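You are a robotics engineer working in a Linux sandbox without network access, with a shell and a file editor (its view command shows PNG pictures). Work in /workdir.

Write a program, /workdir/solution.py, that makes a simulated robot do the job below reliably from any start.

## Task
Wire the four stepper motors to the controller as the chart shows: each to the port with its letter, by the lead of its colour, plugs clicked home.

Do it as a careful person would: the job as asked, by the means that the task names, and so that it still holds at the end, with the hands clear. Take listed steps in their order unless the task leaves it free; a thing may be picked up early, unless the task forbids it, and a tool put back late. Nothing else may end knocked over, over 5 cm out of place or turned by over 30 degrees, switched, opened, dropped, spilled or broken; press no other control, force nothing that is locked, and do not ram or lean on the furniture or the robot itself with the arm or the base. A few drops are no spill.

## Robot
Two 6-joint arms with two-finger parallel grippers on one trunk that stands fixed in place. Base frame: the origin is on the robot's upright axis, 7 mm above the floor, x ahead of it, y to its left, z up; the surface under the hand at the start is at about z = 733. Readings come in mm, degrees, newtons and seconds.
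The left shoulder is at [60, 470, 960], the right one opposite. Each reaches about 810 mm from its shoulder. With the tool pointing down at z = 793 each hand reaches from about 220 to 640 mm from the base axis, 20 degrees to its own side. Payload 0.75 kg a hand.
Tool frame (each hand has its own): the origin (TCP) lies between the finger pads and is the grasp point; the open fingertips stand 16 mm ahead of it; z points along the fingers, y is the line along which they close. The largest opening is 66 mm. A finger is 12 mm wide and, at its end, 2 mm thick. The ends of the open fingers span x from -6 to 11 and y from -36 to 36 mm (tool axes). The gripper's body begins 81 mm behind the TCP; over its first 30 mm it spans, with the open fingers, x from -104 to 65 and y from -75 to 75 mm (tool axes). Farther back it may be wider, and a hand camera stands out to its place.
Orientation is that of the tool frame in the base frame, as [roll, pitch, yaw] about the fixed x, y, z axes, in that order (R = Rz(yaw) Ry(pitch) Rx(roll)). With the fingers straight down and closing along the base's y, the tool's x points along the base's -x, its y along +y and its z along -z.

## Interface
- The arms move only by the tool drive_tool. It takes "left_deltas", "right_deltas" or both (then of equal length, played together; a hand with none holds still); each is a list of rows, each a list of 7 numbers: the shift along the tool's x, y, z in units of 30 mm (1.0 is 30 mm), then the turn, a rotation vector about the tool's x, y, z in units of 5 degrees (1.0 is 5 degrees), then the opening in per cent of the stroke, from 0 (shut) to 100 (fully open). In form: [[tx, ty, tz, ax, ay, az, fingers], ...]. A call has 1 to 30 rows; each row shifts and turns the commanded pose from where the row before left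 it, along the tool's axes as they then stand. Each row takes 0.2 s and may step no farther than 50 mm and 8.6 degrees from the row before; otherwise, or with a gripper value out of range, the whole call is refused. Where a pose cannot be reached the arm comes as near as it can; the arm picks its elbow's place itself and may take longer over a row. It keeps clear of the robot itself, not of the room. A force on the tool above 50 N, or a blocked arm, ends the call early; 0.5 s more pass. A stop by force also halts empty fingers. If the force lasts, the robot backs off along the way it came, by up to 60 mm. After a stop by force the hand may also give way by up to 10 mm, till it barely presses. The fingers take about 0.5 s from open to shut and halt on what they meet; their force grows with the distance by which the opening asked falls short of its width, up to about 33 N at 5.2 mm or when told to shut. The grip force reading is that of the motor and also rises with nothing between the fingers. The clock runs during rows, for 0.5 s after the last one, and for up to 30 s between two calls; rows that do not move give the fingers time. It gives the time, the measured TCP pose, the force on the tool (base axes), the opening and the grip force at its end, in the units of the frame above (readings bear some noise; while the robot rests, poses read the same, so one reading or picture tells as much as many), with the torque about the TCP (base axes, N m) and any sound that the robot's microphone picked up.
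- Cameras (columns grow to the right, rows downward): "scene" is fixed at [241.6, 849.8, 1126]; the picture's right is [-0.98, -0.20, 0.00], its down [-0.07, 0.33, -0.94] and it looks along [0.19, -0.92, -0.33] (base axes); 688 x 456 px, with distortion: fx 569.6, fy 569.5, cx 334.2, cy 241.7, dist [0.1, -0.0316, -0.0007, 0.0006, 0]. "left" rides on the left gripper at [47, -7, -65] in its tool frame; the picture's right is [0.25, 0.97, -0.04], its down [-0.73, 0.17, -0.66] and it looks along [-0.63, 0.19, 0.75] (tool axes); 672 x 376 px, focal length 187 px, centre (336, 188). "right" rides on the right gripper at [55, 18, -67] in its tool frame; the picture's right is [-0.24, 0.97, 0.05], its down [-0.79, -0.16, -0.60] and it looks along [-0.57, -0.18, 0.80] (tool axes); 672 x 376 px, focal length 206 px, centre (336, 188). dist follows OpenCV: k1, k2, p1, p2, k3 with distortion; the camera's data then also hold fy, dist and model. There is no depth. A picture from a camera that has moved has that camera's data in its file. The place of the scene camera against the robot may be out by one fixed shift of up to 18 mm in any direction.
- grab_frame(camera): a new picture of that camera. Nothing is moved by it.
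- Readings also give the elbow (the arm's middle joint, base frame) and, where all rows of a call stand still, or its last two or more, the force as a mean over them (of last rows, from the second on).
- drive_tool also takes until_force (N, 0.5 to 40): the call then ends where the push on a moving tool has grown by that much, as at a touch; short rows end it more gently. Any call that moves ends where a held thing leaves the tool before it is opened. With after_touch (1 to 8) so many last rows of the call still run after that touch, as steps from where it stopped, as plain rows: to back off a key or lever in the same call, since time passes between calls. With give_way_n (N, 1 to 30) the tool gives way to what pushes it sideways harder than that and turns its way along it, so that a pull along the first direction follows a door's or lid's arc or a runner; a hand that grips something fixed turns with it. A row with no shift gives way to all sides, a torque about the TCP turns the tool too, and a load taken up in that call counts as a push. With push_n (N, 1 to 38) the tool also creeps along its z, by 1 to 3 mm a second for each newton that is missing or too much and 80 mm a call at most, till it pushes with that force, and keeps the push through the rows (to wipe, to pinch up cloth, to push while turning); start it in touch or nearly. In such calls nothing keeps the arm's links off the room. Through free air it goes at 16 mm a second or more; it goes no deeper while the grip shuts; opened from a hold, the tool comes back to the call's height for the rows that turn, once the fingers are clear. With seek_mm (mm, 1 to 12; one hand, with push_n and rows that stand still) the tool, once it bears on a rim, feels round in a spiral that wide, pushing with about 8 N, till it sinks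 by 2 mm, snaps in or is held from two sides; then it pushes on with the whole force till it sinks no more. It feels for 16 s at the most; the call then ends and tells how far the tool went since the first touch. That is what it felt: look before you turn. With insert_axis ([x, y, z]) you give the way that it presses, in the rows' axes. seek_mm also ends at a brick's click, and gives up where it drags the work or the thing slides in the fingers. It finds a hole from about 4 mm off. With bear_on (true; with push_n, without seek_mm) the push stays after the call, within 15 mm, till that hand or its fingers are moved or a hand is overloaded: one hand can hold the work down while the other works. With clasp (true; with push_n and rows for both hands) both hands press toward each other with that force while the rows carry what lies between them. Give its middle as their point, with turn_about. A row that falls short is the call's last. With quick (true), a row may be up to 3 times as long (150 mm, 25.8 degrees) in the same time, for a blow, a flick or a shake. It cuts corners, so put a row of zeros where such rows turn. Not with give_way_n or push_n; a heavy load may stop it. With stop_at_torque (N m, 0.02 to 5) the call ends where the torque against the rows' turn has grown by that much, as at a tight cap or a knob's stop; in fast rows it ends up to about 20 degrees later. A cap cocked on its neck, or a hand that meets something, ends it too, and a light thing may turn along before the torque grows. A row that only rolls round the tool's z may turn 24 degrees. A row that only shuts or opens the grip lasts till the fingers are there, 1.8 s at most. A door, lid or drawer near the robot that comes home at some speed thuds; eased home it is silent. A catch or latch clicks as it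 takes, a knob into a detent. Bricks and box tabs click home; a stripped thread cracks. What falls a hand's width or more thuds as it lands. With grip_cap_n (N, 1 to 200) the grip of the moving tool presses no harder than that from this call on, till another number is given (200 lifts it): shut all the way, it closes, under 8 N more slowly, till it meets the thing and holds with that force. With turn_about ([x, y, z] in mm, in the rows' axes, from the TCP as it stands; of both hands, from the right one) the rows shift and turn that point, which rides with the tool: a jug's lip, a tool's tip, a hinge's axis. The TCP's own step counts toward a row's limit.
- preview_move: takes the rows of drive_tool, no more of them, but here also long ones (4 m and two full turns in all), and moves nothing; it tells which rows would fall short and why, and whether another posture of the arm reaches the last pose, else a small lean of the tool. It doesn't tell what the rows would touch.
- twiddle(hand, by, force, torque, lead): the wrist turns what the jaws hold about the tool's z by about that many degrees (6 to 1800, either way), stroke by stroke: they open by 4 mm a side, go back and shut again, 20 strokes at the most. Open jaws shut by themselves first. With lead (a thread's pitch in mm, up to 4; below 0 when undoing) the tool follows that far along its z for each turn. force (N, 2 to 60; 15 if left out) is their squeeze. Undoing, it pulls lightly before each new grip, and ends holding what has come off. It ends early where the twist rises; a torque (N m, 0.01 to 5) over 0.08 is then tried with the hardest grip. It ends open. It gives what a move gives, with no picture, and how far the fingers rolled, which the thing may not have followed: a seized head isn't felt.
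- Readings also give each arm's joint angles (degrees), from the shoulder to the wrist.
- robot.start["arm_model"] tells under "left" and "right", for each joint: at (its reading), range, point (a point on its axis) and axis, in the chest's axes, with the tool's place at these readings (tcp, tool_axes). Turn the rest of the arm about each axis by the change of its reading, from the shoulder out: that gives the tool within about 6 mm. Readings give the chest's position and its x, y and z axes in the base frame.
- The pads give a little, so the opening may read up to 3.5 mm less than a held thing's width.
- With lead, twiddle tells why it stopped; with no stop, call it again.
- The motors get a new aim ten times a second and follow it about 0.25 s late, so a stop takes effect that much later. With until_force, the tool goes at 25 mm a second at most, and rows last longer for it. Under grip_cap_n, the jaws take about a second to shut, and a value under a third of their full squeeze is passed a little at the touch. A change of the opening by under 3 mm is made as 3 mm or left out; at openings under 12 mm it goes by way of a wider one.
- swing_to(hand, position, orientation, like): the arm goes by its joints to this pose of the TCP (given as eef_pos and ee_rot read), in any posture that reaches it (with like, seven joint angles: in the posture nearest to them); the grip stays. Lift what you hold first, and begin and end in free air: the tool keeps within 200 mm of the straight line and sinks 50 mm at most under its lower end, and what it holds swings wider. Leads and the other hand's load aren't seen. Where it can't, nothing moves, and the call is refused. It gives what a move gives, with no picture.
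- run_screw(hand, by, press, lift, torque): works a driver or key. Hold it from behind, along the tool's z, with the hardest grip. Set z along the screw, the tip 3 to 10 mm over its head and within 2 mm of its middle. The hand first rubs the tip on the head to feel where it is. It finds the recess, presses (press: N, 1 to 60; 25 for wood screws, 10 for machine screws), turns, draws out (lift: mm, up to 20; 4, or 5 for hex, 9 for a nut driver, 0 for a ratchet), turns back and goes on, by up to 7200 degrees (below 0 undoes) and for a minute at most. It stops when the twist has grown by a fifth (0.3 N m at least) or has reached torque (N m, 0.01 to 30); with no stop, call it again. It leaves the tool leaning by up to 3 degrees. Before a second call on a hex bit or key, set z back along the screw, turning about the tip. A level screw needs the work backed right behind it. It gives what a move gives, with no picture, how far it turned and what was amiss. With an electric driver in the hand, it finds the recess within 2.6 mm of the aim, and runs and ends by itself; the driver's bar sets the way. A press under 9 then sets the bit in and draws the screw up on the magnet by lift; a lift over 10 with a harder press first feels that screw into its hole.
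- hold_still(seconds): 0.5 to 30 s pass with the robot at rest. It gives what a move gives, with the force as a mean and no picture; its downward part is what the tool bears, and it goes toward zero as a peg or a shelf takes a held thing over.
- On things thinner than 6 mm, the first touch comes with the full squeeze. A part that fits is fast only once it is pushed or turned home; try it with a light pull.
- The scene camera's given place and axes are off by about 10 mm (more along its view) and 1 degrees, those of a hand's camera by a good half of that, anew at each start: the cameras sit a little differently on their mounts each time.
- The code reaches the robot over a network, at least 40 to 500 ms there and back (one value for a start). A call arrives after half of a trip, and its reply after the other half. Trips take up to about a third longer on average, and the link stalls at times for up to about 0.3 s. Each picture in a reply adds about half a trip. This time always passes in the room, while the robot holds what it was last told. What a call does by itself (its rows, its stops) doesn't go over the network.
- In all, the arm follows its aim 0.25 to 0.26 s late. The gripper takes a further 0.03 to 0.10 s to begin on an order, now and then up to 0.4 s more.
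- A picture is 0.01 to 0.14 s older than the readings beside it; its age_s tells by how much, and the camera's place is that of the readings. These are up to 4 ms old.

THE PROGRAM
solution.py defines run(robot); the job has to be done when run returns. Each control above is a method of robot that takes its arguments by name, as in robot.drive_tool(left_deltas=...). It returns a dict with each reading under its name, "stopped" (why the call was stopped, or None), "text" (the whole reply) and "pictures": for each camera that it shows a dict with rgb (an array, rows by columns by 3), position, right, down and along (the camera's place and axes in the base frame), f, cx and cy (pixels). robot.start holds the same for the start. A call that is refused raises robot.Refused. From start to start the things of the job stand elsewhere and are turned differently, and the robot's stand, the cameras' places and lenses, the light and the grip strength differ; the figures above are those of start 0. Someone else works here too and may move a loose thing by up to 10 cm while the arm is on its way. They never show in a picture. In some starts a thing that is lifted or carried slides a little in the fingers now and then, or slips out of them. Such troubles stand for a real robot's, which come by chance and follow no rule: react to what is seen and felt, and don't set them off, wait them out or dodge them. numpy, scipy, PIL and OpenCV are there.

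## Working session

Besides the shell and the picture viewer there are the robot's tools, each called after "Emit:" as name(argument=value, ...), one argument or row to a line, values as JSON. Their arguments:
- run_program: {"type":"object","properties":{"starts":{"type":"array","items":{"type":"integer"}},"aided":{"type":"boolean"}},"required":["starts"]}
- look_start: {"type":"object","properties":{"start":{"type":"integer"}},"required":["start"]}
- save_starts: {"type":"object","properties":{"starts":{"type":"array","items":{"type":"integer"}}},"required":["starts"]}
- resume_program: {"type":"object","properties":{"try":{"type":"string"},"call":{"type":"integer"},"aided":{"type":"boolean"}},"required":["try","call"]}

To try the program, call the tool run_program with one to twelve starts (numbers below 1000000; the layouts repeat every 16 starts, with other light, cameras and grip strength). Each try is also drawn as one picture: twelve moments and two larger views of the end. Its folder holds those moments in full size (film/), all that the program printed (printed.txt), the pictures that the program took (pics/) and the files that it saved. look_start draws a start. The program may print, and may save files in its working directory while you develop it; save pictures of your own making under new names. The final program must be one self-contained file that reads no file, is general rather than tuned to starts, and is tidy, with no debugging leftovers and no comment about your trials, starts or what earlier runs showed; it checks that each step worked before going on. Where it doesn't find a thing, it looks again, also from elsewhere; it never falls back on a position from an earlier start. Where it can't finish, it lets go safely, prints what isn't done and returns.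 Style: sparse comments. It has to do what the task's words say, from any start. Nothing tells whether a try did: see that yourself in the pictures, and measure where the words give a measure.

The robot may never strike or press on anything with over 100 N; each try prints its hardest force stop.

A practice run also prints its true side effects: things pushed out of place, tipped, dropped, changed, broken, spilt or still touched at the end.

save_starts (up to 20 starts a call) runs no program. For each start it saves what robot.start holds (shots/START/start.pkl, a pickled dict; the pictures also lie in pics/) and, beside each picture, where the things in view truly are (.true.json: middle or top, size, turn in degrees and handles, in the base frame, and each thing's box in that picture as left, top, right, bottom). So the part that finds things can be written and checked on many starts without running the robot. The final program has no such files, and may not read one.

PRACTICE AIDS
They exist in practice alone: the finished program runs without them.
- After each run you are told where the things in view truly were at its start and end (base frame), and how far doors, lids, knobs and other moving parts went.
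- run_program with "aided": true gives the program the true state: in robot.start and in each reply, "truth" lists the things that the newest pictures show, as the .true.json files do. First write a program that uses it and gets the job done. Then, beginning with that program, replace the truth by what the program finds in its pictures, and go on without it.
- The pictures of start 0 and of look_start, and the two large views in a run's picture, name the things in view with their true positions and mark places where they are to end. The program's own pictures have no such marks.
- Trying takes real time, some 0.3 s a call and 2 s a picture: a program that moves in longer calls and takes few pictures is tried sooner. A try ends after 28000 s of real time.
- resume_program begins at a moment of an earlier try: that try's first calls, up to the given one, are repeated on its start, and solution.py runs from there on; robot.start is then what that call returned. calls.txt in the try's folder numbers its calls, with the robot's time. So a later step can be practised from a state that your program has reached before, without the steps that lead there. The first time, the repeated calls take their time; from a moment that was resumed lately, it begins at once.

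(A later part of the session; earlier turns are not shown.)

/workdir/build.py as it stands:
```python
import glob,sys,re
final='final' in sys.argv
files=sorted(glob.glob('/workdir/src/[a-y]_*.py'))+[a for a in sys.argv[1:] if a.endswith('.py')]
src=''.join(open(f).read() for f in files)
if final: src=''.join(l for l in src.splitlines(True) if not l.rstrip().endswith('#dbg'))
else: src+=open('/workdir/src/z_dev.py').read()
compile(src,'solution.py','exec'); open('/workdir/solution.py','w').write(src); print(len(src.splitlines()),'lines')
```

```bash
cd /workdir && sed -n 330,800p src/g_job.py; cat src/z_dev.py; cat off.py t9.py
```

```text
            if askew is None or norm(apply(askew, EX * NOSE) - apply(square, EX * NOSE)) < 3.5:
                return inv(self.arm.tool) @ square
        guesses = [P @ step([x - 15, 0, 0, 0, pitch, 0]) @ pose(EX * 15) for x in (0, -5, 5) for pitch in (0, -15, 15)]
        askew = fit_plug(view, end.colour, guesses, ASKEW)
        note("ASKEW", askew is not None and unstep(inv(P) @ askew))  #dbg
        if askew is None:
            raise Trouble("its plug has slipped in the fingers")
        return inv(self.arm.tool) @ askew

    def let_go(self):
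        arm = self.arm
        arm.grip(max(OPEN, min(arm.width + 8, WIDE)))
        arm.glide(shifted(arm.tool, EZ * 25 - arm.tool[:3, 2] * 20), pace=10)

    def set_down(self, end, H, T):
        """Lays the held plug on the mat; one that is held edgewise is rolled so that it tips flat."""
        arm, end.place = self.arm, T @ H
        arm.go(shifted(T, EZ * 45))
        for roll in (60, -60) if self.grips(13) else ():
            rolled = end.place @ pose(R=turn(EX * roll)) @ inv(H)
            rolled = shifted(rolled, EZ * (self.bench.height + 6 - apply(rolled, self.hand)[:, 2].min()))
            if arm.route(arm.tool, rolled) and self.ground.clear([rolled], self.hand):
                arm.go(rolled)
                break
        else:
            arm.glide(shifted(T, EZ * 12), pace=10)
            arm.glide(shifted(T, EZ * 2), free=False)
        self.let_go()

    def free_hand(self, end):
        """Gently gets rid of whatever the hand holds."""
        arm, frame = self.arm, self.bench.frame
        if arm is None or arm.tool[2, 3] > self.bench.height + 60 and arm.opening:
            return
        x, _, z = apply(inv(frame) @ arm.tool, PINCH)
        if arm.opening == 0 and arm.width > 1.5 and z > 16 and not end.plugged:
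            arm.go(shifted(arm.tool, frame[:3, 0] * min(-110 - x, 0)))
            arm.glide(shifted(arm.tool, EZ * (11 - z)), free=False)
            end.place = level(apply(arm.tool, PINCH), heading(arm.tool))
        self.let_go()

    def drag(self, end):
        """Draws a plug out of a tight spot by its cord."""
        bench, plug = self.bench, apply(end.place, -13 * EX)
        grid = level_grid(*(np.arange(c - 220, c + 220, 1.5) for c in plug[:2]), bench.height + 2)
        cords = {colour: grid[self.view.at(colour, grid) > 0.3] for colour in COLOURS}
        cord, others = cords.pop(end.colour), np.concatenate([*cords.values(), [plug]])
        local = apply(inv(bench.frame), plug)
        out = np.clip(local, (-200, -200, -99), (-150, 200, 99)) - local - EX
        hand, tips, pieces = hand_points(18), pose((-PINCH[0], 0, -TIP_Z)), []
        for distance in range(45, 200, 10):
            piece = cord[abs(norm(cord - plug) - distance) < 9]
            if len(piece) > 12:
                centre = piece.mean(0)
                _, spread, axes = np.linalg.svd((piece - centre) / np.sqrt(len(piece)), full_matrices=False)
                if spread[1] < 2.2 and spread[0] < 9:
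                    pieces.append((distance + 80 * (norm(others - centre).min() < 15), distance, centre, axes[0]))
        for _, distance, centre, along in sorted(pieces, key=lambda piece: piece[0]):
            goal = apply(inv(bench.frame), centre) + out / norm(out) * (70 + distance / 4)
            goal = apply(bench.frame, np.clip(goal, (-260, -280, 20), (-90, 280, 20)))
            yaw = np.degrees(np.arctan2(along[1], along[0]))
            for arm, flip in itertools.product(self.nearer_first(centre), (0, 180)):
                A, B = (hand_pose(p, yaw + flip, 0) @ tips for p in (centre - 2 * EZ, goal))
                stops = [shifted(A, EZ * TRAVEL), shifted(A, EZ * 20), B]
                legs = [arm.route(a, b) for a, b in zip(stops, stops[1:])]
                if arm.reaches(A) and all(legs) and self.ground.clear([A, *map(arm.true_tool, legs[1])], hand):
                    note("drag", distance, centre, goal, arm.hand)  #dbg
                    self.use(arm)
                    arm.opening = 18
                    self.travel(shifted(A, EZ * 30))
                    self.touch_down(A)
                    arm.grip(0)
                    note("cord width", arm.width)  #dbg
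                    arm.go(stops[1])
                    arm.glide(B, pace=10)
                    arm.glide(shifted(B, -EZ * 12))
                    end.place = shifted(end.place, (goal - centre) * [0.7, 0.7, 0])
                    return self.let_go()
        raise Trouble("its plug is out of the hand's reach")

    # ---- plugging in

    def see_socket(self, view, end):
        fit, socket = self.bench.find(view, end.row), self.socket(end)
        return pose(apply(view.cam @ fit.T, end.row.port(end.k, fit.size)), socket[:3, :3]) if fit else socket

    def push(self, end, socket, tip, force, poses=None):
        """Pushes the held plug into a socket, listening for its click. Gives the tip's place in the socket."""
        arm = self.arm
        text = arm.press(tip, socket[:3, 0] * force, poses or [shifted(arm.tool, socket[:3, 0] * 2)])
        end.clicked |= "snap" in text or "click" in text
        note("  push", force, len(poses or ""), apply(inv(socket) @ arm.tool, tip), arm.force, arm.chain.joints(arm.aim) - arm.q)  #dbg
        return apply(inv(socket) @ arm.tool, tip)

    def push_home(self, end, socket, tip):
        """Pushes a plug whose nose is in the socket harder and harder, rocking it where it sticks."""
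        arm = self.arm
        start = now = apply(inv(socket) @ arm.tool, tip)
        for force in range(14, 36, 3):
            last = end.clicked
            before, now = now, self.push(end, socket, tip, force)
            if last or norm(arm.force) > 41 or now[0] > NOSE + 3 or norm((now - start)[1:]) > 3:
                break
            if not end.clicked and now[0] - before[0] < 0.4:
                pivot = pose(apply(arm.tool, tip), socket[:3, :3])
                rocks = [pivot @ step([1, 0, 0, 0, pitch, yaw]) @ inv(pivot) @ arm.tool
                         for pitch, yaw in ((1.5, 0), (0, 1.5), (-1.5, 0), (0, -1.5), (0, 0))]
                now = self.push(end, socket, tip, min(force, 24), rocks)
        arm.relax()

    def insert(self, end, H):
        """Finds the socket's mouth with the held plug and pushes it in. Gives False if it stays out."""
        arm, nose, socket = self.arm, pose(EX * NOSE * self.bench.size), self.socket(end)

        def at(*tip):
            return socket @ pose(tip) @ inv(H @ nose)

        end.clicked = False
        for aside in (0, 1.5, -1.5):
            if not self.ground.clear([at(-5, 0, 0)], self.hand) or not arm.reaches(at(NOSE, 0, 0), 1):
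                break
            arm.go(at(-STAND_OFF, 0, 0))
            arm.glide(at(-10, 0, 0), pace=3)
            view = arm.look()
            socket = self.see_socket(view, end) @ pose(EY * aside)
            before, H = H, self.see_held(view, end, H, 0.8)
            if norm(unstep(inv(before) @ H)) > 5:
                continue
            tip = (H @ nose)[:3, 3]
            for x in (-7, -5, -3, -1.3, 0.3):
                arm.glide(at(x, 0, 0), free=x < -2)
                note("  creep", x, apply(inv(socket) @ arm.tool, tip))  #dbg
            for n, (y, z) in enumerate(PROBES):
                if n:
                    self.push(end, socket, tip, 1, [at(0, y, z)] * 2)
                for force in (4, 8, 12):
                    depth = self.push(end, socket, tip, force)[0]
                if depth > 3:
                    self.push_home(end, socket, tip)
                    break
            else:
                arm.relax()
            note("INSERT", end.clicked, "probe", n, apply(inv(socket) @ arm.tool, tip), arm.q)  #dbg
            if end.clicked or abs(apply(inv(socket) @ arm.tool, tip)[0] - NOSE) < 2.5:
                return True
            arm.press(tip, -socket[:3, 0] * 3, [at(-5, 0, 0)])
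            arm.glide(at(-STAND_OFF, 0, 0), free=False)
        return False

    def inspect(self, end):
        """Checks a plug in its socket, and presses it again if it hasn't clicked or stands out."""
        socket = self.socket(end)
        arm, H = next((arm, H) for arm in sorted(self.arms, key=lambda arm: arm is not self.arm)
                      for H in PLUGGING_HOLDS if arm.reaches(socket @ inv(H), 3))
        self.use(arm)
        for last in (False, False, True):
            arm.opening = WIDE
            self.travel(raised(socket @ inv(H), socket, 30, 15))
            view = arm.look()
            socket = self.see_socket(view, end)
            P = fit_plug(view, end.colour, [socket, socket @ pose(-EX * 5)], SEATED)
            if P is None:
                end.row.taken.discard(end.k)
                end.place, end.clicked = None, False
                raise Trouble("its plug isn't in the socket")
            gap = -(inv(socket) @ P)[0, 3]
            note("GAP", str(end), gap, end.clicked)  #dbg
            if gap < 1.8 and end.clicked or last:
                end.clicked &= gap < 1.8
                return
            arm.opening, T = OPEN, socket @ pose(-EX * gap) @ inv(H)
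            for up in (20, 10, 2):
                arm.glide(shifted(T, EZ * up))
            arm.grip(0)
            if self.grips(17):
                heard, end.clicked = end.clicked, False
                self.push_home(end, socket, apply(inv(arm.tool) @ socket, EX * (NOSE - gap)))
                end.clicked |= heard
            self.let_go()

    # ---- the whole

    def work_on(self, end):
        """Takes the next step with an end: plugs it in, or brings its plug to where that can be done."""
        if end.plugged:
            return self.inspect(end)
        seen = end.place is not None and self.peek(end)
        if not seen:
            arms = sorted(self.arms, key=lambda arm: arm is not self.arm)
            self.allot([view for arm in arms for view in self.scan(arm, (-40, 0, 50)[end.tries % 3])])
            if end.place is None:
                raise Trouble("its plug wasn't found")
            seen = self.peek(end)
        self.ground.plugs = [e.place for e in self.ends if e is not end and e.place is not None]
        seen &= end.misses % 4 < 3
        plugging = seen and self.plan_plugging(end, end.place)
        plan = plugging or seen and self.plan_moving(end)
        note("WORK", str(end), end.place[:3, 3], heading(end.place), "PLUG" if plugging else "MOVE" if plan else "DRAG", plan and plan[0].hand, plan and round(np.degrees(np.arccos(-plan[1][2, 2]))))  #dbg
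        if not plan:
            return self.drag(end)
        arm, planned, stops = plan
        self.use(arm)
        H = self.pick(end, planned, stops[1])
        arm.go(stops[2])
        if not plugging:
            return self.set_down(end, planned, stops[3])
        if not self.grips(13) and self.insert(end, H):
            end.row.taken.add(end.k)
            end.place = self.socket(end)
            self.let_go()
            return self.inspect(end)
        for P in self.resting_places(end):
            if arm.route(arm.tool, P @ inv(planned)) and self.ground.clear([P @ inv(planned)], self.hand):
                arm.go(stops[2])
                return self.set_down(end, planned, P @ inv(planned))
        raise Trouble("its plug wouldn't go in")

    def attempt(self, action, end):
        try:
            action(end)
            end.misses = 0
        except Trouble as trouble:
            print(f"{end}: {trouble}")
            note("TROUBLE", trouble)  #dbg
            end.misses += 1
            for _ in range(3):
                with contextlib.suppress(Trouble):
                    return self.free_hand(end)

    def urgency(self, end):
        """Lead by lead from the back of the bench, the more exposed plug first; what gives trouble waits."""
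        if end.place is None:
            return -(end.tries // 4), -1
        places = [apply(inv(self.bench.frame), e.place[:3, 3]) for e in (end, end.other) if e.place is not None]
        exposure = max(-self.ground.value(self.ground.inland, end.place[:3, 3]), places[0][1] - 320)
        return -(end.tries // 4), end.tries % 4 > 0, end.other.plugged, round(np.mean(places, 0)[0]), exposure

    def wire(self):
        for _ in range(3):
            while open_ends := [end for end in self.ends if not (end.plugged and end.clicked) and end.tries < 12]:
                end = max(open_ends, key=self.urgency)
                end.tries += 1 + 3 * end.plugged
                self.attempt(self.work_on, end)
            plugged = sorted((end for end in self.ends if end.plugged), key=lambda end: self.socket(end)[1, 3])
            for end in plugged:
                self.attempt(self.inspect, end)
            if all(end.clicked for end in plugged):
                return


def run(robot):
    job = Job(robot)
    try:
        job.survey()
        job.wire()
    except (Trouble, robot.Refused) as trouble:
        print("Giving up:", trouble)
    with contextlib.suppress(Trouble, robot.Refused):
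        job.park()
    missing = [str(end) for end in job.ends if not (end.plugged and end.clicked)] if job.ends else ["all leads"]
    print("Not done: " + ", ".join(missing) if missing else "All eight plugs are home.")


import pickle, time as _time, traceback
np.set_printoptions(precision=2, suppress=True, linewidth=220)
LOG = {"views": [], "moves": []}
CLOCK = [0.0, 0]
def note(*a):
    with open("notes.txt", "a") as f:
        print("%6.1f #%d" % tuple(CLOCK), *[round(float(x), 2) if isinstance(x, (float, np.floating)) else x for x in a], file=f)
def trace(arm, reply, options):
    CLOCK[0] = reply["time"]; CLOCK[1] += 1
    extra = [l for l in reply["text"].split("\n") if not l.startswith(("time", "left_", "right_", "chest", "left joints", "right joints", "stops so far"))]
    if extra: note("TEXT", extra)
    LOG["moves"].append(dict(hand=arm.hand, aim=arm.aim, q=arm.q, force=arm.force, width=arm.width, t=reply["time"], options=options, n=CLOCK[1], moment=reply[arm.hand + "_moment"], lag=arm.lag.copy(), truth=[t for t in reply.get("truth") or [] if "plug" in t["name"]]))
def keep(view, reply):
    CLOCK[1] += 1
    view.truth = reply.get("truth"); view.n = CLOCK[1]
    LOG["views"].append(dict(hand=view.arm.hand, q=view.q, width=view.width, x=view.arm.bench.x.copy(), n=CLOCK[1], truth=view.truth, tint=view.arm.mat_tint,
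                             pic={k: v for k, v in reply["pictures"][view.arm.hand].items() if k != "rgb"}))
_run = run
def run(robot):
    LOG["model"] = robot.start["arm_model"]; t = _time.process_time()
    try:
        _run(robot)
    except Exception:
        traceback.print_exc(file=__import__("sys").stdout); raise
    finally:
        note("cpu", _time.process_time() - t)
        pickle.dump(LOG, open("log.pkl", "wb"))
import glob,pickle,sys,time
for f in sorted(glob.glob('/workdir/src/[a-y]_*.py')): exec(compile(open(f).read(),f,'exec'))
np.set_printoptions(precision=2,suppress=True,linewidth=200)
from mont import mont
QUIET=[1]
def note(*a):
    if not QUIET[0]: print(*a)
class FakeArm:
    def __init__(s,hand,model,bench): s.hand=hand;s.chain=Chain(model,[0,0,960]);s.bench=bench;s.mat_tint=np.array([-.28,-.1])
    @property
    def error(s): return s.bench.x[s.bench.of_arm[s.hand]]
    def true_tool(s,q,e=None):
        e=s.error if e is None else e
        return s.chain.tool(q+e[:6]+e[6:12]*s.chain.weight(q))
def load_old(run):
    L,M,am=pickle.load(open(run+'/log.pkl','rb')); b=Bench(); A={h:FakeArm(h,am[h],b) for h in HANDS}; V={h:[] for h in HANDS}
    for l in L:
        h=l['h']
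        if h=='scene': continue
        a=A[h];r=l['r'];a.q=a.chain.joints(pose(r[h+'_eef_pos'],Rotation.from_euler('xyz',r[h+'_ee_rot'],degrees=True).as_matrix()));a.width=r[h+'_width']
        if a.q is None: a.q=np.array(r[h+'_joint angles'])[JOINTS]
        v=View(l['pic'],a);v.truth=l['truth'];V[h].append(v)
    return b,V
def big(v,s=3): return cv2.resize(np.ascontiguousarray(v.rgb[...,::-1]).astype('u1'),None,fx=s,fy=s,interpolation=cv2.INTER_CUBIC)
def dots(im,uv,s,c,r=20):
    for p in uv: cv2.circle(im,tuple(np.round(((p+.5)*s-.5)*16).astype(int).tolist()),r,c,-1,cv2.LINE_AA,4)
def crop(im,c,w,h):
    return cv2.getRectSubPix(im,(w,h),(float(c[0]),float(c[1])))
def load(run):
    L=pickle.load(open(run+'/log.pkl','rb')); b=Bench(); A={h:FakeArm(h,L['model'][h],b) for h in HANDS}; V=[]
    fs=[f for f in glob.glob(run+'/pics/*.png') if int(f.split('/')[-1].split('_')[0])>0 and 'scene' not in f.split('/')[-1]]
    fs.sort(key=lambda f:int(f.split('/')[-1].split('_')[0]))
    for l,f in zip(L['views'],fs):
        a=A[l['hand']];a.q=l['q'];a.width=l['width'];a.mat_tint=l['tint']
        v=View(dict(l['pic'],rgb=cv2.imread(f)[...,::-1]),a);v.truth=l['truth'];v.n=l['n'];v.x=l['x'];v.file=f;V.append(v)
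    b.x=L['views'][-1]['x'].copy(); b.log=L; b.arms=A
    return b,V
def tagged(b,V,tag): return [v for v,l in zip(V,b.log['views']) if l.get('tag')==tag]
LOG={'views':[{}]}
def offline_job(run):
    b,V=load(run); j=Job.__new__(Job); j.bench=b; j.arms=[]; j.hand=hand_points(OPEN); j.ends=[]; j.arm=None
    for h in HANDS:
        a=Arm.__new__(Arm); a.hand=h;a.side=SIDE[h];a.bench=b;a.chain=b.arms[h].chain; j.arms.append(a)
    return j,b,V
def truth_plugs(v,colour=None):
    out=[]
    for t in v.truth or []:
        if 'plug' in t['name'] and (colour is None or t['name'].startswith(colour)):
            out.append(level(t['centre'],t['yaw']+90)@pose(R=turn(EY*(90-t['tilt'])))@pose(EX*12.5*t['size'][2]/43))
    return out
def draw_plug(im,v,P,s,c,size=1,th=1):
    for box in PlugShape.solids[:2]:
        C=corners(*box)*size; uv=v.pixels(apply(inv(v.cam)@P,C))
        for i in range(8):
            for j in range(i):
                if bin(i^j).count('1')==1: cv2.line(im,*[tuple(np.round(((uv[k]+.5)*s-.5)*16).astype(int).tolist()) for k in (i,j)],c,th,cv2.LINE_AA,4)
def show(run,ns,s=2,w=520,h=400,cols=3,out='v/m.jpg',bv=None,draw=True):
    b,V=bv or load(run); ims=[]
    for v,l in zip(V,b.log['views']):
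        if v.n in ns:
            im=big(v,s); c=v.centre*s
            for col,g,sp,P,x in l.get('plugs',[]):
                b.x=x
                if draw: draw_plug(im,v,P,s,(255,0,255),b.size)
                c=v.pixels(apply(inv(v.cam)@P,-8*EX))*s
            im=crop(im,c,w,h); cv2.putText(im,str(v.n),(5,20),0,.7,(255,255,255),2); ims.append(im)
    while len(ims)%cols: ims.append(ims[0]*0)
    cv2.imwrite(out,np.vstack([np.hstack(ims[i:i+cols]) for i in range(0,len(ims),cols)]),[1,88])
from off import *
ims=[]
for s in (1,3,4,5,6,7,8,9,11,14):
    j,b,V=offline_job('runs/011_start%d'%s); sc=tagged(b,V,'scan'); t=time.time()
    QUIET[0]=0;j.ground=Ground(b,tagged(b,V,'cal')+sc);QUIET[0]=1
    for c,l in zip(COLOURS,'XYZE'):
        e=[End(c,r,l,o.index(l)) for r,o in zip(ROWS,('XYZE','ZXEY'))]; e[0].other,e[1].other=e[::-1]; j.ends+=e
    j.allot(sc); out=''
    for e in j.ends:
        if e.place is None: out+=' NONE'; continue
        p=j.plan_plugging(e,e.place); k=''
        if not p: p=j.plan_moving(e); k='MOVE-'
        if k: out+=' | '+e.colour[0]+'(%.0f,%.0f,%.0f)'%(*e.place[:2,3],heading(e.place))+(' %s%s%.0f/%.0f'%(k,p[0].hand[0],np.degrees(np.arccos(-p[2][0][2,2])),p[2][1][2,3]-p[2][0][2,3]) if p else ' DRAG')
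    print(s,'%.1fs'%(time.time()-t),out)
    ims.append(np.ascontiguousarray(cv2.applyColorMap(np.uint8(np.clip(j.ground.heights+20+10*(j.ground.inland>0),0,170)*1.5),cv2.COLORMAP_VIRIDIS).transpose(1,0,2)[::-1,::-1][:190]))
mont(ims[:9],'v/m.jpg',3); print(len(j.hand))
```

```bash
cd /workdir && sed -i 's/        p=j.plan_plugging(e,e.place); k=/        j.view=sc[0]; j.ground.plugs=[x.place for x in j.ends if x is not e and x.place is not None]\n&/' t9.py && time python3 t9.py 2>&1 | tail -30; python3 build.py
```

```text
edges -299.94 -347.31
1 2.4s  | r(506,195,116) MOVE-l20/45 | r(529,-311,-68) DRAG
edges -300.8625 -348.84
3 2.3s  | r(438,-159,-92) MOVE-r25/45 | g(275,-195,-116) MOVE-r25/45
edges -299.0625 -347.985
4 2.2s  | r(428,238,132) MOVE-l10/45 | g(373,-139,-92) DRAG | b(405,-162,-76) MOVE-r25/45
edges -300.435 -348.21
5 2.7s  | r(517,184,68) DRAG | r(556,-305,-108) MOVE-r40/45 | b(506,-193,-92) MOVE-r10/45
edges -300.48 -348.84
6 2.3s  | r(390,-314,-132) DRAG | b(546,165,84) DRAG | b(416,-325,-148) DRAG
edges -301.83000000000004 -349.245
7 2.7s  | r(559,-322,-76) MOVE-r25/45
edges -300.435 -347.805
8 2.3s  | g(259,-152,-92) MOVE-r25/45 | b(490,-114,-76) MOVE-r5/45
edges -299.15250000000003 -347.265
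9 2.7s  | r(502,255,92) MOVE-l10/45 | r(471,-245,-140) MOVE-r10/45
edges -299.8275 -348.75
11 2.8s  | r(424,296,140) MOVE-l10/45 | r(552,-163,-92) DRAG | g(420,-111,-76) MOVE-r25/45 | b(406,254,156) MOVE-l10/45
edges -299.9175 -345.735
14 2.2s  | r(492,-257,-108) DRAG | y(373,-220,-92) MOVE-r25/45 | g(301,256,108) DRAG | b(334,258,92) DRAG
2642
1632 lines
real	0m27.190s
user	0m26.999s
sys	0m0.723s
```

Emit:
run_program(
  starts=[0,2],
  aided=true,
)

```text
start 0: the program ran to its end; ended at 1960 s after 1243 calls; force stops 0; side effects: none; picture: runs/016_start0/film.png
truly, at the start (base frame, mm): green motor lead middle [355.0, 122.0, 736.0]; green motor plug middle [395.0, 367.0, 740.0], turned 1.0 degrees; green motor plug middle [267.0, -108.0, 740.0], turned 153.0 degrees; yellow motor lead middle [334.0, 35.0, 736.0]; yellow motor plug middle [280.0, 275.0, 740.0], turned -3.0 degrees; yellow motor plug middle [380.0, -208.0, 740.0], turned -166.0 degrees; blue motor lead middle [499.0, 138.0, 736.0]; blue motor plug middle [482.0, 373.0, 740.0], turned 14.0 degrees; blue motor plug middle [440.0, -77.0, 740.0], turned 128.0 degrees; red motor lead middle [510.0, 123.0, 736.0]; red motor plug middle [422.0, 347.0, 740.0], turned 33.0 degrees; red motor plug middle [500.0, -114.0, 740.0], turned 163.0 degrees; dropper bottle middle [259.0, 430.0, 786.0], turned -122.0 degrees; dusting brush middle [327.0, 485.0, 788.0], turned -133.0 degrees
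truly, at the end (base frame, mm): green motor lead middle [441.0, 165.0, 745.0]; green motor plug middle [526.0, 218.0, 762.0], turned -88.0 degrees; green motor plug middle [537.0, 57.0, 763.0], turned -84.0 degrees; yellow motor lead middle [463.0, 56.0, 745.0]; yellow motor plug middle [523.0, 260.0, 762.0], turned -82.0 degrees; yellow motor plug middle [551.0, -136.0, 763.0], turned -90.0 degrees; blue motor lead middle [474.0, 96.0, 748.0]; blue motor plug middle [530.0, 173.0, 763.0], turned -86.0 degrees; blue motor plug middle [546.0, -72.0, 763.0], turned -88.0 degrees; red motor lead middle [462.0, 138.0, 744.0]; red motor plug middle [520.0, 306.0, 762.0], turned -89.0 degrees; red motor plug middle [542.0, -8.0, 763.0], turned -85.0 degrees; dropper bottle middle [259.0, 430.0, 786.0], turned -122.0 degrees; dusting brush middle [327.0, 485.0, 788.0], turned -133.0 degrees; cleaning caddy middle [480.0, 578.0, 754.0], turned -52.0 degrees
red lead to X of the motors: its plug has moved
red lead to X of the motors: its plug has moved
green lead to Z of the motors: its plug has gone
green lead to Z of the motors: its plug has gone
All eight plugs are home.

start 2: the program ran to its end; ended at 1389 s after 903 calls; force stops 0; side effects: none; picture: runs/016_start2/film.png
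truly, at the start (base frame, mm): green motor lead middle [313.0, -1.0, 747.0]; green motor plug middle [373.0, 240.0, 751.0], turned -14.0 degrees; green motor plug middle [254.0, -242.0, 751.0], turned 166.0 degrees; yellow motor lead middle [312.0, -77.0, 749.0]; yellow motor plug middle [318.0, 163.0, 751.0], turned -17.0 degrees; yellow motor plug middle [349.0, -315.0, 751.0], turned -147.0 degrees; blue motor lead middle [321.0, -98.0, 747.0]; blue motor plug middle [386.0, 141.0, 751.0], turned -15.0 degrees; blue motor plug middle [256.0, -338.0, 751.0], turned 165.0 degrees; red motor lead middle [481.0, -2.0, 747.0]; red motor plug middle [407.0, 185.0, 751.0], turned 71.0 degrees; red motor plug middle [405.0, -217.0, 751.0], turned 157.0 degrees; dropper bottle middle [304.0, 320.0, 793.0], turned -108.0 degrees; dusting brush middle [371.0, 357.0, 794.0], turned -108.0 degrees; grease pot middle [335.0, 471.0, 774.0], turned -90.0 degrees
truly, at the end (base frame, mm): green motor lead middle [412.0, -32.0, 760.0]; green motor plug middle [529.0, 45.0, 773.0], turned -96.0 degrees; green motor plug middle [514.0, -117.0, 774.0], turned -93.0 degrees; yellow motor lead middle [439.0, -99.0, 759.0]; yellow motor plug middle [532.0, 86.0, 774.0], turned -91.0 degrees; yellow motor plug middle [498.0, -310.0, 774.0], turned -97.0 degrees; blue motor lead middle [414.0, -84.0, 760.0]; blue motor plug middle [525.0, 2.0, 773.0], turned -97.0 degrees; blue motor plug middle [503.0, -245.0, 774.0], turned -97.0 degrees; red motor lead middle [420.0, -17.0, 755.0]; red motor plug middle [536.0, 129.0, 773.0], turned -92.0 degrees; red motor plug middle [509.0, -180.0, 774.0], turned -97.0 degrees; dropper bottle middle [304.0, 320.0, 793.0], turned -108.0 degrees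; dusting brush middle [371.0, 357.0, 794.0], turned -108.0 degrees; grease pot middle [335.0, 471.0, 774.0], turned -90.0 degrees; cleaning caddy middle [545.0, 424.0, 763.0], turned -118.0 degrees
green lead to Z of the motors: its plug has gone
green lead to Z of the motors: its plug has gone
green lead to Z of the motors: its plug has gone
green lead to Z of the motors: its plug isn't in the socket
green lead to Z of the motors: its plug has gone
green lead to Z of the motors: its plug has gone
yellow lead to Y of the controller: its plug isn't in the socket
All eight plugs are home.
```

```bash
cd /workdir && grep -E "WORK|TROUBLE|INSERT|GAP|held|ASKEW|TEXT|width|cpu" runs/016_start0/notes.txt | cut -c1-170
```

```text
 132.2 #63 WORK blue lead to E of the controller [478.03 388.12 740.38] 104.39 DRAG None None
 143.2 #70 cord width 2.6
 155.0 #78 WORK blue lead to E of the controller [415.47 344.23 740.38] 110.28 DRAG None None
 175.1 #87 cord width 2.6
 195.1 #96 WORK blue lead to E of the controller [361.28 306.81 740.38] 121.98 DRAG None None
 215.8 #105 cord width 2.2
 236.7 #114 WORK blue lead to E of the controller [368.77 271.1  740.38] 118.67 PLUG left 45
 250.2 #123 width 17.89 x 0.69
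 250.2 #124 held [ 1.18 -2.39  0.01  0.15 -0.01 -4.59] [ 0.64 -2.18  0.97  0.13 -0.31 -4.53]
 258.9 #129 held [-0.69 -1.11 -0.03 -0.07  0.01 -3.13] [ 1.9  -1.82 -3.76  0.05 -1.39 -2.35]
 258.9 #129 ASKEW [ 1.91 -1.46 -3.97  0.05 -1.39 -2.35]
 262.0 #132 held [ 0.76  0.01  0.01  0.09  0.   -0.34] [ 0.38  0.09  0.61  0.05  0.15 -0.36]
 307.5 #161 INSERT False probe 5 [ 1.78 -1.95 -2.29] [ 46.63  42.38  96.57 -69.43  37.57 -62.14]
 313.2 #166 held [ 0.46  2.08 -0.   -0.01  0.01  3.88] [-0.15  2.62  2.78 -0.07 -5.18  4.93]
 352.7 #190 INSERT False probe 1 [2.56 3.44 0.16] [ 44.45  39.7   99.05 -67.3   31.98 -69.18]
 373.8 #202 WORK blue lead to E of the motors [ 427.91 -129.12  740.38] -156.34 MOVE right 10
 389.6 #212 width 16.87 x 2.14
 389.6 #213 held [ 0.32 -0.86 -0.05  0.   -0.01 -0.09] [-0.12 -0.53 -1.93  0.03  0.86  0.03]
 407.1 #223 WORK blue lead to E of the motors [ 443.03 -187.56  740.38] -62.78 PLUG right 40
 419.3 #232 width 16.87 x 1.45
 419.3 #233 held [-1.16 -0.9  -0.03  0.08  0.02  0.28] [-0.11 -0.24 -4.15 -0.01  2.08  0.24]
 419.3 #233 ASKEW [-0.11 -0.27 -3.82 -0.01  2.08  0.24]
 426.2 #238 held [ 0.74  0.19  0.01  0.06 -0.01 -0.4 ] [ 0.65  0.13  0.42  0.05 -0.7  -0.46]
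 446.2 #253 INSERT False probe 0 [ 8.28  0.82 -1.73] [ 47.97  52.82  72.66 -52.03  36.71 -93.44]
 451.0 #257 GAP blue lead to E of the motors 2.02 False
 465.5 #265 TEXT ['heard: snap']
 473.4 #271 GAP blue lead to E of the motors 0.19 True
 516.2 #295 WORK red lead to X of the controller [487.18 291.29 740.38] 73.39 PLUG left 40
 528.0 #304 width 16.87 x 0.67
 528.0 #305 held [-0.15  1.03 -0.   -0.05 -0.01  0.64] [ 0.37  0.86 -0.85  0.01 -1.51  0.84]
 535.6 #310 held [ 0.11  0.58  0.   -0.07 -0.02 -0.4 ] [ 2.16 -0.34 -3.08 -0.05 -4.94  0.57]
 535.6 #310 ASKEW [ 2.2  -0.43 -3.85 -0.05 -4.94  0.57]
 539.1 #313 held [-0.5  -0.38  0.01  0.05 -0.    0.09] [-1.28  0.07  1.7   0.02  1.45 -0.21]
 555.8 #325 TEXT ['heard: snap']
 559.2 #327 INSERT True probe 0 [ 9.04 -2.24 -2.72] [ 25.76  30.65 115.18 -73.52  14.41 -79.23]
 564.3 #331 GAP red lead to X of the controller 0.26 True
 573.0 #335 WORK red lead to X of the motors [ 520.61 -136.47  740.38] -79.93 MOVE right 10
 588.7 #341 TROUBLE its plug has moved
 606.2 #347 WORK red lead to X of the motors [ 519.99 -137.18  740.38] -80.17 MOVE right 10
 628.2 #357 width 16.87 x 2.02
 628.2 #358 held [-2.98  1.09 -0.01 -0.04 -0.   -0.1 ] [-0.88  0.26 -3.31 -0.03 -1.69  0.81]
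 628.2 #358 ASKEW [-0.87  0.14 -3.57 -0.03 -1.69  0.81]
 648.2 #368 WORK red lead to X of the motors [ 470.74 -110.26  740.38] -31.57 PLUG right 40
 660.3 #377 width 18.19 x -0.16
 660.3 #378 held [-0.32 -1.38 -0.03  0.15 -0.   -0.48] [ 0.28 -0.38 -6.54  0.07  7.58  0.03]
 660.3 #378 ASKEW [ 0.35 -0.38 -5.35  0.07  7.58  0.03]
 666.8 #383 held [ 0.07  0.2   0.    0.06  0.   -0.07] [-0.8  -0.11  1.27  0.12  1.31 -0.06]
 717.7 #413 INSERT False probe 5 [ 3.97  0.55 -4.51] [ 53.88  62.09  56.73 -54.04  44.45 -93.88]
 723.5 #418 held [-0.04  0.25  0.02  0.01 -0.02 -0.17] [-1.01 -0.18  2.28  0.1  -1.2  -0.35]
 775.3 #447 INSERT False probe 5 [ 2.35 -2.23 -6.33] [ 54.07  62.24  56.89 -54.49  45.01 -93.05]
 781.0 #452 held [ 0.03  0.62  0.02 -0.01 -0.02 -0.14] [-1.43 -0.05  3.28  0.09 -1.1  -0.25]
 781.0 #452 ASKEW [-1.43 -0.01  3.1   0.09 -1.1  -0.25]
 812.5 #472 INSERT False probe 2 [ 5.58  2.72 -2.1 ] [ 53.35  62.55  54.99 -50.79  44.7  -96.61]
 828.8 #483 WORK red lead to X of the motors [429.29 -32.42 740.38] 178.23 MOVE right 10
 832.7 #486 TROUBLE its plug has moved
 837.5 #489 WORK yellow lead to Y of the motors [ 384.87 -218.51  740.38] -75.91 PLUG right 40
 850.0 #498 width 16.87 x -0.07
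 850.0 #499 held [-0.68 -1.1  -0.02  0.06  0.01 -0.02] [ 0.74 -0.43 -3.52 -0.04 -2.49 -0.38]
 850.0 #499 ASKEW [ 0.75 -0.38 -3.91 -0.04 -2.49 -0.38]
 857.6 #504 held [-0.16 -0.23  0.   -0.02 -0.01 -0.39] [-0.1  -0.21  0.02 -0.01 -0.63 -0.43]
 878.1 #519 INSERT False probe 0 [ 5.22  0.35 -1.62] [  41.02   45.47   84.78  -46.3    29.47 -102.48]
 883.9 #524 held [-0.21 -0.06 -0.   -0.08 -0.    0.19] [-0.07  0.01 -0.33 -0.1  -0.61  0.23]
 904.1 #539 INSERT False probe 0 [ 6.16 -0.84 -1.78] [  41.21   46.15   82.97  -43.95   31.48 -103.18]
 909.9 #544 held [ 0.07  0.28  0.   -0.09 -0.    0.57] [ 0.03  0.25  0.23 -0.09 -0.11  0.55]
 936.6 #563 INSERT False probe 0 [ 5.76  1.99 -1.66] [ 41.49  45.83  84.85 -49.77  29.68 -95.79]
 952.5 #574 WORK yellow lead to Y of the motors [ 461.43 -165.69  740.38] -1.29 PLUG right 40
 964.2 #583 width 16.87 x -0.01
 964.2 #584 held [-0.54 -0.98 -0.03  0.09  0.    0.12] [ 0.74 -0.33 -3.21  0.05 -1.83 -0.11]
 970.0 #589 held [-0.09  0.05 -0.02  0.07 -0.    0.18] [ 1.01  0.52 -2.7  -0.   -1.93 -0.3 ]
1012.5 #618 INSERT False probe 5 [-1.17  0.59 -4.26] [ 42.68  46.31  86.84 -58.21  29.82 -91.41]
1017.7 #623 held [ 0.05 -0.16 -0.01  0.06 -0.    0.03] [ 1.23  0.32 -2.57 -0.01 -2.76 -0.78]
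1058.7 #652 INSERT False probe 5 [-0.61  1.81 -4.22] [ 42.93  46.54  86.39 -58.3   30.05 -91.38]
1064.1 #657 held [-0.21  0.71 -0.    0.06 -0.01  0.14] [ 0.87  1.11 -2.27  0.01 -2.87 -0.79]
1107.8 #686 INSERT False probe 5 [1.46 1.36 1.9 ] [ 42.56  45.65  87.62 -61.2   29.28 -87.13]
1123.5 #697 WORK yellow lead to Y of the motors [ 457.18 -144.61  740.38] 9.82 PLUG right 40
1135.0 #706 width 16.87 x -0.92
1135.0 #707 held [-0.95 -1.45 -0.03  0.05  0.   -0.46] [-0.1  -1.03 -2.45  0.03 -0.8  -1.  ]
1141.0 #712 held [ 0.64  0.27 -0.01  0.06 -0.   -0.2 ] [ 1.76  0.76 -2.57 -0.04 -2.71 -0.53]
1201.1 #750 TEXT ['heard: snap']
1204.0 #752 INSERT True probe 5 [ 8.48 -0.38  1.97] [ 41.29  45.97  85.97 -56.08  27.73 -91.4 ]
1208.2 #756 GAP yellow lead to Y of the motors 0.43 True
1216.5 #760 WORK yellow lead to Y of the controller [290.18 255.77 740.38] 92.1 PLUG left 40
1229.1 #769 width 16.87 x 2.52
1229.1 #770 held [-1.07  0.9  -0.02 -0.15 -0.02 -0.08] [ 0.06  0.53 -1.97 -0.05 -2.7   0.38]
1236.8 #775 held [-0.04 -0.06  0.   -0.08 -0.03 -0.24] [ 2.18 -0.88 -3.29 -0.03 -5.47  1.25]
1236.8 #775 ASKEW [ 2.23 -1.07 -4.15 -0.03 -5.47  1.25]
1240.5 #778 held [-0.04 -0.02 -0.01 -0.03 -0.    0.05] [ 0.28 -0.17 -0.89 -0.01 -0.56  0.3 ]
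1282.7 #807 INSERT False probe 5 [ 0.78  3.93 -6.59] [ 31.94  32.86 111.12 -65.19  19.55 -80.54]
1288.3 #812 held [ 0.27 -0.02  0.   -0.05 -0.01  0.11] [ 0.49 -0.1  -0.33 -0.03 -1.22  0.29]
1303.6 #825 INSERT False probe 0 [ 7.12  0.88 -2.36] [ 32.24  33.25 109.01 -61.29  20.79 -85.92]
1308.2 #829 GAP yellow lead to Y of the controller 2.44 False
1316.4 #834 TEXT ['heard: snap']
1324.4 #840 GAP yellow lead to Y of the controller 0.4 True
1333.1 #844 WORK green lead to Z of the motors [340.74 -54.06 740.38] -134.43 MOVE right 10
1348.2 #854 width 16.87 x 2.22
1348.2 #855 held [-0.15 -0.83 -0.04  0.05 -0.01 -0.39] [-0.61 -0.25 -3.31  0.01  2.98 -0.48]
1372.4 #866 WORK green lead to Z of the motors [419.04 -45.75 740.38] -54.32 MOVE right 10
1390.6 #876 width 16.87 x 0.04
1390.6 #877 held [ 0.49 -1.63 -0.02  0.02 -0.   -0.34] [ 0.12 -1.23 -2.34 -0.01  1.51 -0.3 ]
1412.4 #888 WORK green lead to Z of the motors [415.93 -42.91 740.38] -51.83 PLUG left 34
1417.5 #891 TROUBLE its plug has gone
1430.9 #897 WORK green lead to Z of the motors [416.02 -43.81 740.38] -51.64 PLUG left 34
1441.5 #901 TROUBLE its plug has gone
1450.3 #906 WORK green lead to Z of the controller [336.25 424.8  740.38] 98.47 PLUG left 40
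1464.9 #917 width 16.87 x -0.72
1464.9 #918 held [-1.06  1.25 -0.04 -0.06  0.02  0.48] [ 0.45  0.68 -3.34 -0.03 -1.26  0.7 ]
1464.9 #918 ASKEW [ 0.45  0.57 -3.54 -0.03 -1.26  0.7 ]
1472.9 #923 held [ 0.08 -0.35  0.   -0.07 -0.02  0.15] [ 0.62 -0.54 -0.8  -0.05 -2.23  0.23]
1486.2 #933 TEXT ['heard: snap']
1489.7 #935 INSERT True probe 0 [ 9.52 -0.5  -1.41] [ 37.29  37.3  103.37 -67.95  24.11 -75.45]
1494.1 #939 GAP green lead to Z of the controller -0.2 True
1503.6 #943 WORK red lead to X of the motors [474.04 -42.98 740.38] -32.01 PLUG right 28
1514.7 #952 width 16.87 x -0.9
1514.7 #953 held None [-2.31 -0.52 -8.32  0.03 25.11 -0.19]
1514.7 #953 ASKEW [-1.46 -0.49 -4.5   0.03 25.11 -0.19]
1531.6 #964 WORK red lead to X of the motors [427.26 -92.99 740.38] -22.83 DRAG None None
1550.6 #972 cord width 1.3
1570.8 #981 WORK red lead to X of the motors [323.33 -66.59 740.38] -59.44 PLUG right 40
1583.9 #991 width 17.28 x -0.9
1583.9 #992 held [ 0.19 -0.2  -0.02  0.1   0.    1.01] [ 0.01  0.35 -6.38  0.01 12.32  1.24]
1583.9 #992 ASKEW [ 0.22  0.15 -4.46  0.01 12.32  1.24]
1591.6 #997 held [-0.12  0.3   0.01  0.05  0.    0.01] [-0.51  0.2   0.66  0.07  0.29  0.16]
1619.8 #1015 INSERT False probe 2 [ 4.97  1.38 -2.2 ] [ 54.89  63.61  55.8  -60.21  46.35 -86.07]
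1625.7 #1020 held [ 0.02 -0.78  0.02  0.04 -0.01 -1.24] [-0.8  -1.04  1.79  0.05 -1.14 -1.09]
1664.4 #1045 INSERT False probe 3 [ 6.85 -0.54 -2.77] [ 54.69  63.61  56.18 -61.17  45.44 -85.04]
1669.8 #1049 GAP red lead to X of the motors 3.26 False
1686.9 #1060 GAP red lead to X of the motors 2.95 False
1698.1 #1066 TEXT ['heard: snap']
1706.7 #1072 GAP red lead to X of the motors 0.04 True
1710.7 #1075 WORK green lead to Z of the motors [461.99 -90.1  740.38] -35.37 PLUG left 40
1729.2 #1085 width 16.87 x -0.86
1729.2 #1086 held [-1.6   0.67 -0.03 -0.06  0.01 -0.15] [ 0.15 -0.17 -3.67 -0.03 -2.13  0.01]
1729.2 #1086 ASKEW [ 0.16 -0.17 -4.   -0.03 -2.13  0.01]
1735.6 #1091 held [-0.28 -0.05  0.    0.01 -0.01 -0.17] [-0.1  -0.11 -0.25  0.02 -0.96 -0.12]
1753.1 #1104 TEXT ['heard: snap']
1756.2 #1106 INSERT True probe 0 [ 9.35 -1.8  -2.  ] [  49.64   55.74   62.89  -38.65   45.31 -100.68]
1760.5 #1110 GAP green lead to Z of the motors -0.16 True
1795.4 #1133 WORK blue lead to E of the controller [386.97 361.32 740.38] 96.89 PLUG left 40
1808.0 #1142 width 16.87 x -0.18
1808.0 #1143 held [-0.5   0.9  -0.01 -0.09 -0.01  0.06] [ 0.35  0.58 -1.61  0.   -1.98  0.32]
1815.8 #1148 held [ 0.02 -0.13  0.   -0.1  -0.02 -0.31] [ 1.96 -0.94 -3.08 -0.04 -4.8   0.62]
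1815.8 #1148 ASKEW [ 1.99 -1.04 -3.83 -0.04 -4.8   0.62]
1819.3 #1151 held [ 0.01  0.28 -0.01 -0.04  0.    0.17] [ 0.22  0.16 -0.58 -0.04 -0.39  0.2 ]
1864.9 #1180 INSERT False probe 5 [ 0.75  1.25 -4.17] [ 41.4   40.11  95.74 -52.43  28.77 -87.66]
1870.2 #1185 held [ 0.03  0.04 -0.   -0.05 -0.01  0.12] [ 0.28 -0.09 -0.51 -0.04 -0.86  0.22]
1893.7 #1201 TEXT ['heard: snap']
1896.8 #1203 INSERT True probe 0 [10.09 -0.43 -4.11] [  39.46   40.82   91.91  -40.49   28.98 -102.18]
1901.6 #1207 GAP blue lead to E of the controller 0.26 True
1912.7 #1212 GAP yellow lead to Y of the motors 0.59 True
1917.5 #1216 GAP blue lead to E of the motors 0.23 True
1922.4 #1220 GAP red lead to X of the motors 0.2 True
1935.2 #1225 GAP green lead to Z of the motors 0.04 True
1940.6 #1229 GAP blue lead to E of the controller 0.16 True
1945.3 #1233 GAP green lead to Z of the controller 0.16 True
1950.1 #1237 GAP yellow lead to Y of the controller 0.79 True
1954.9 #1241 GAP red lead to X of the controller 0.83 True
1960.0 #1243 cpu 39.28
```

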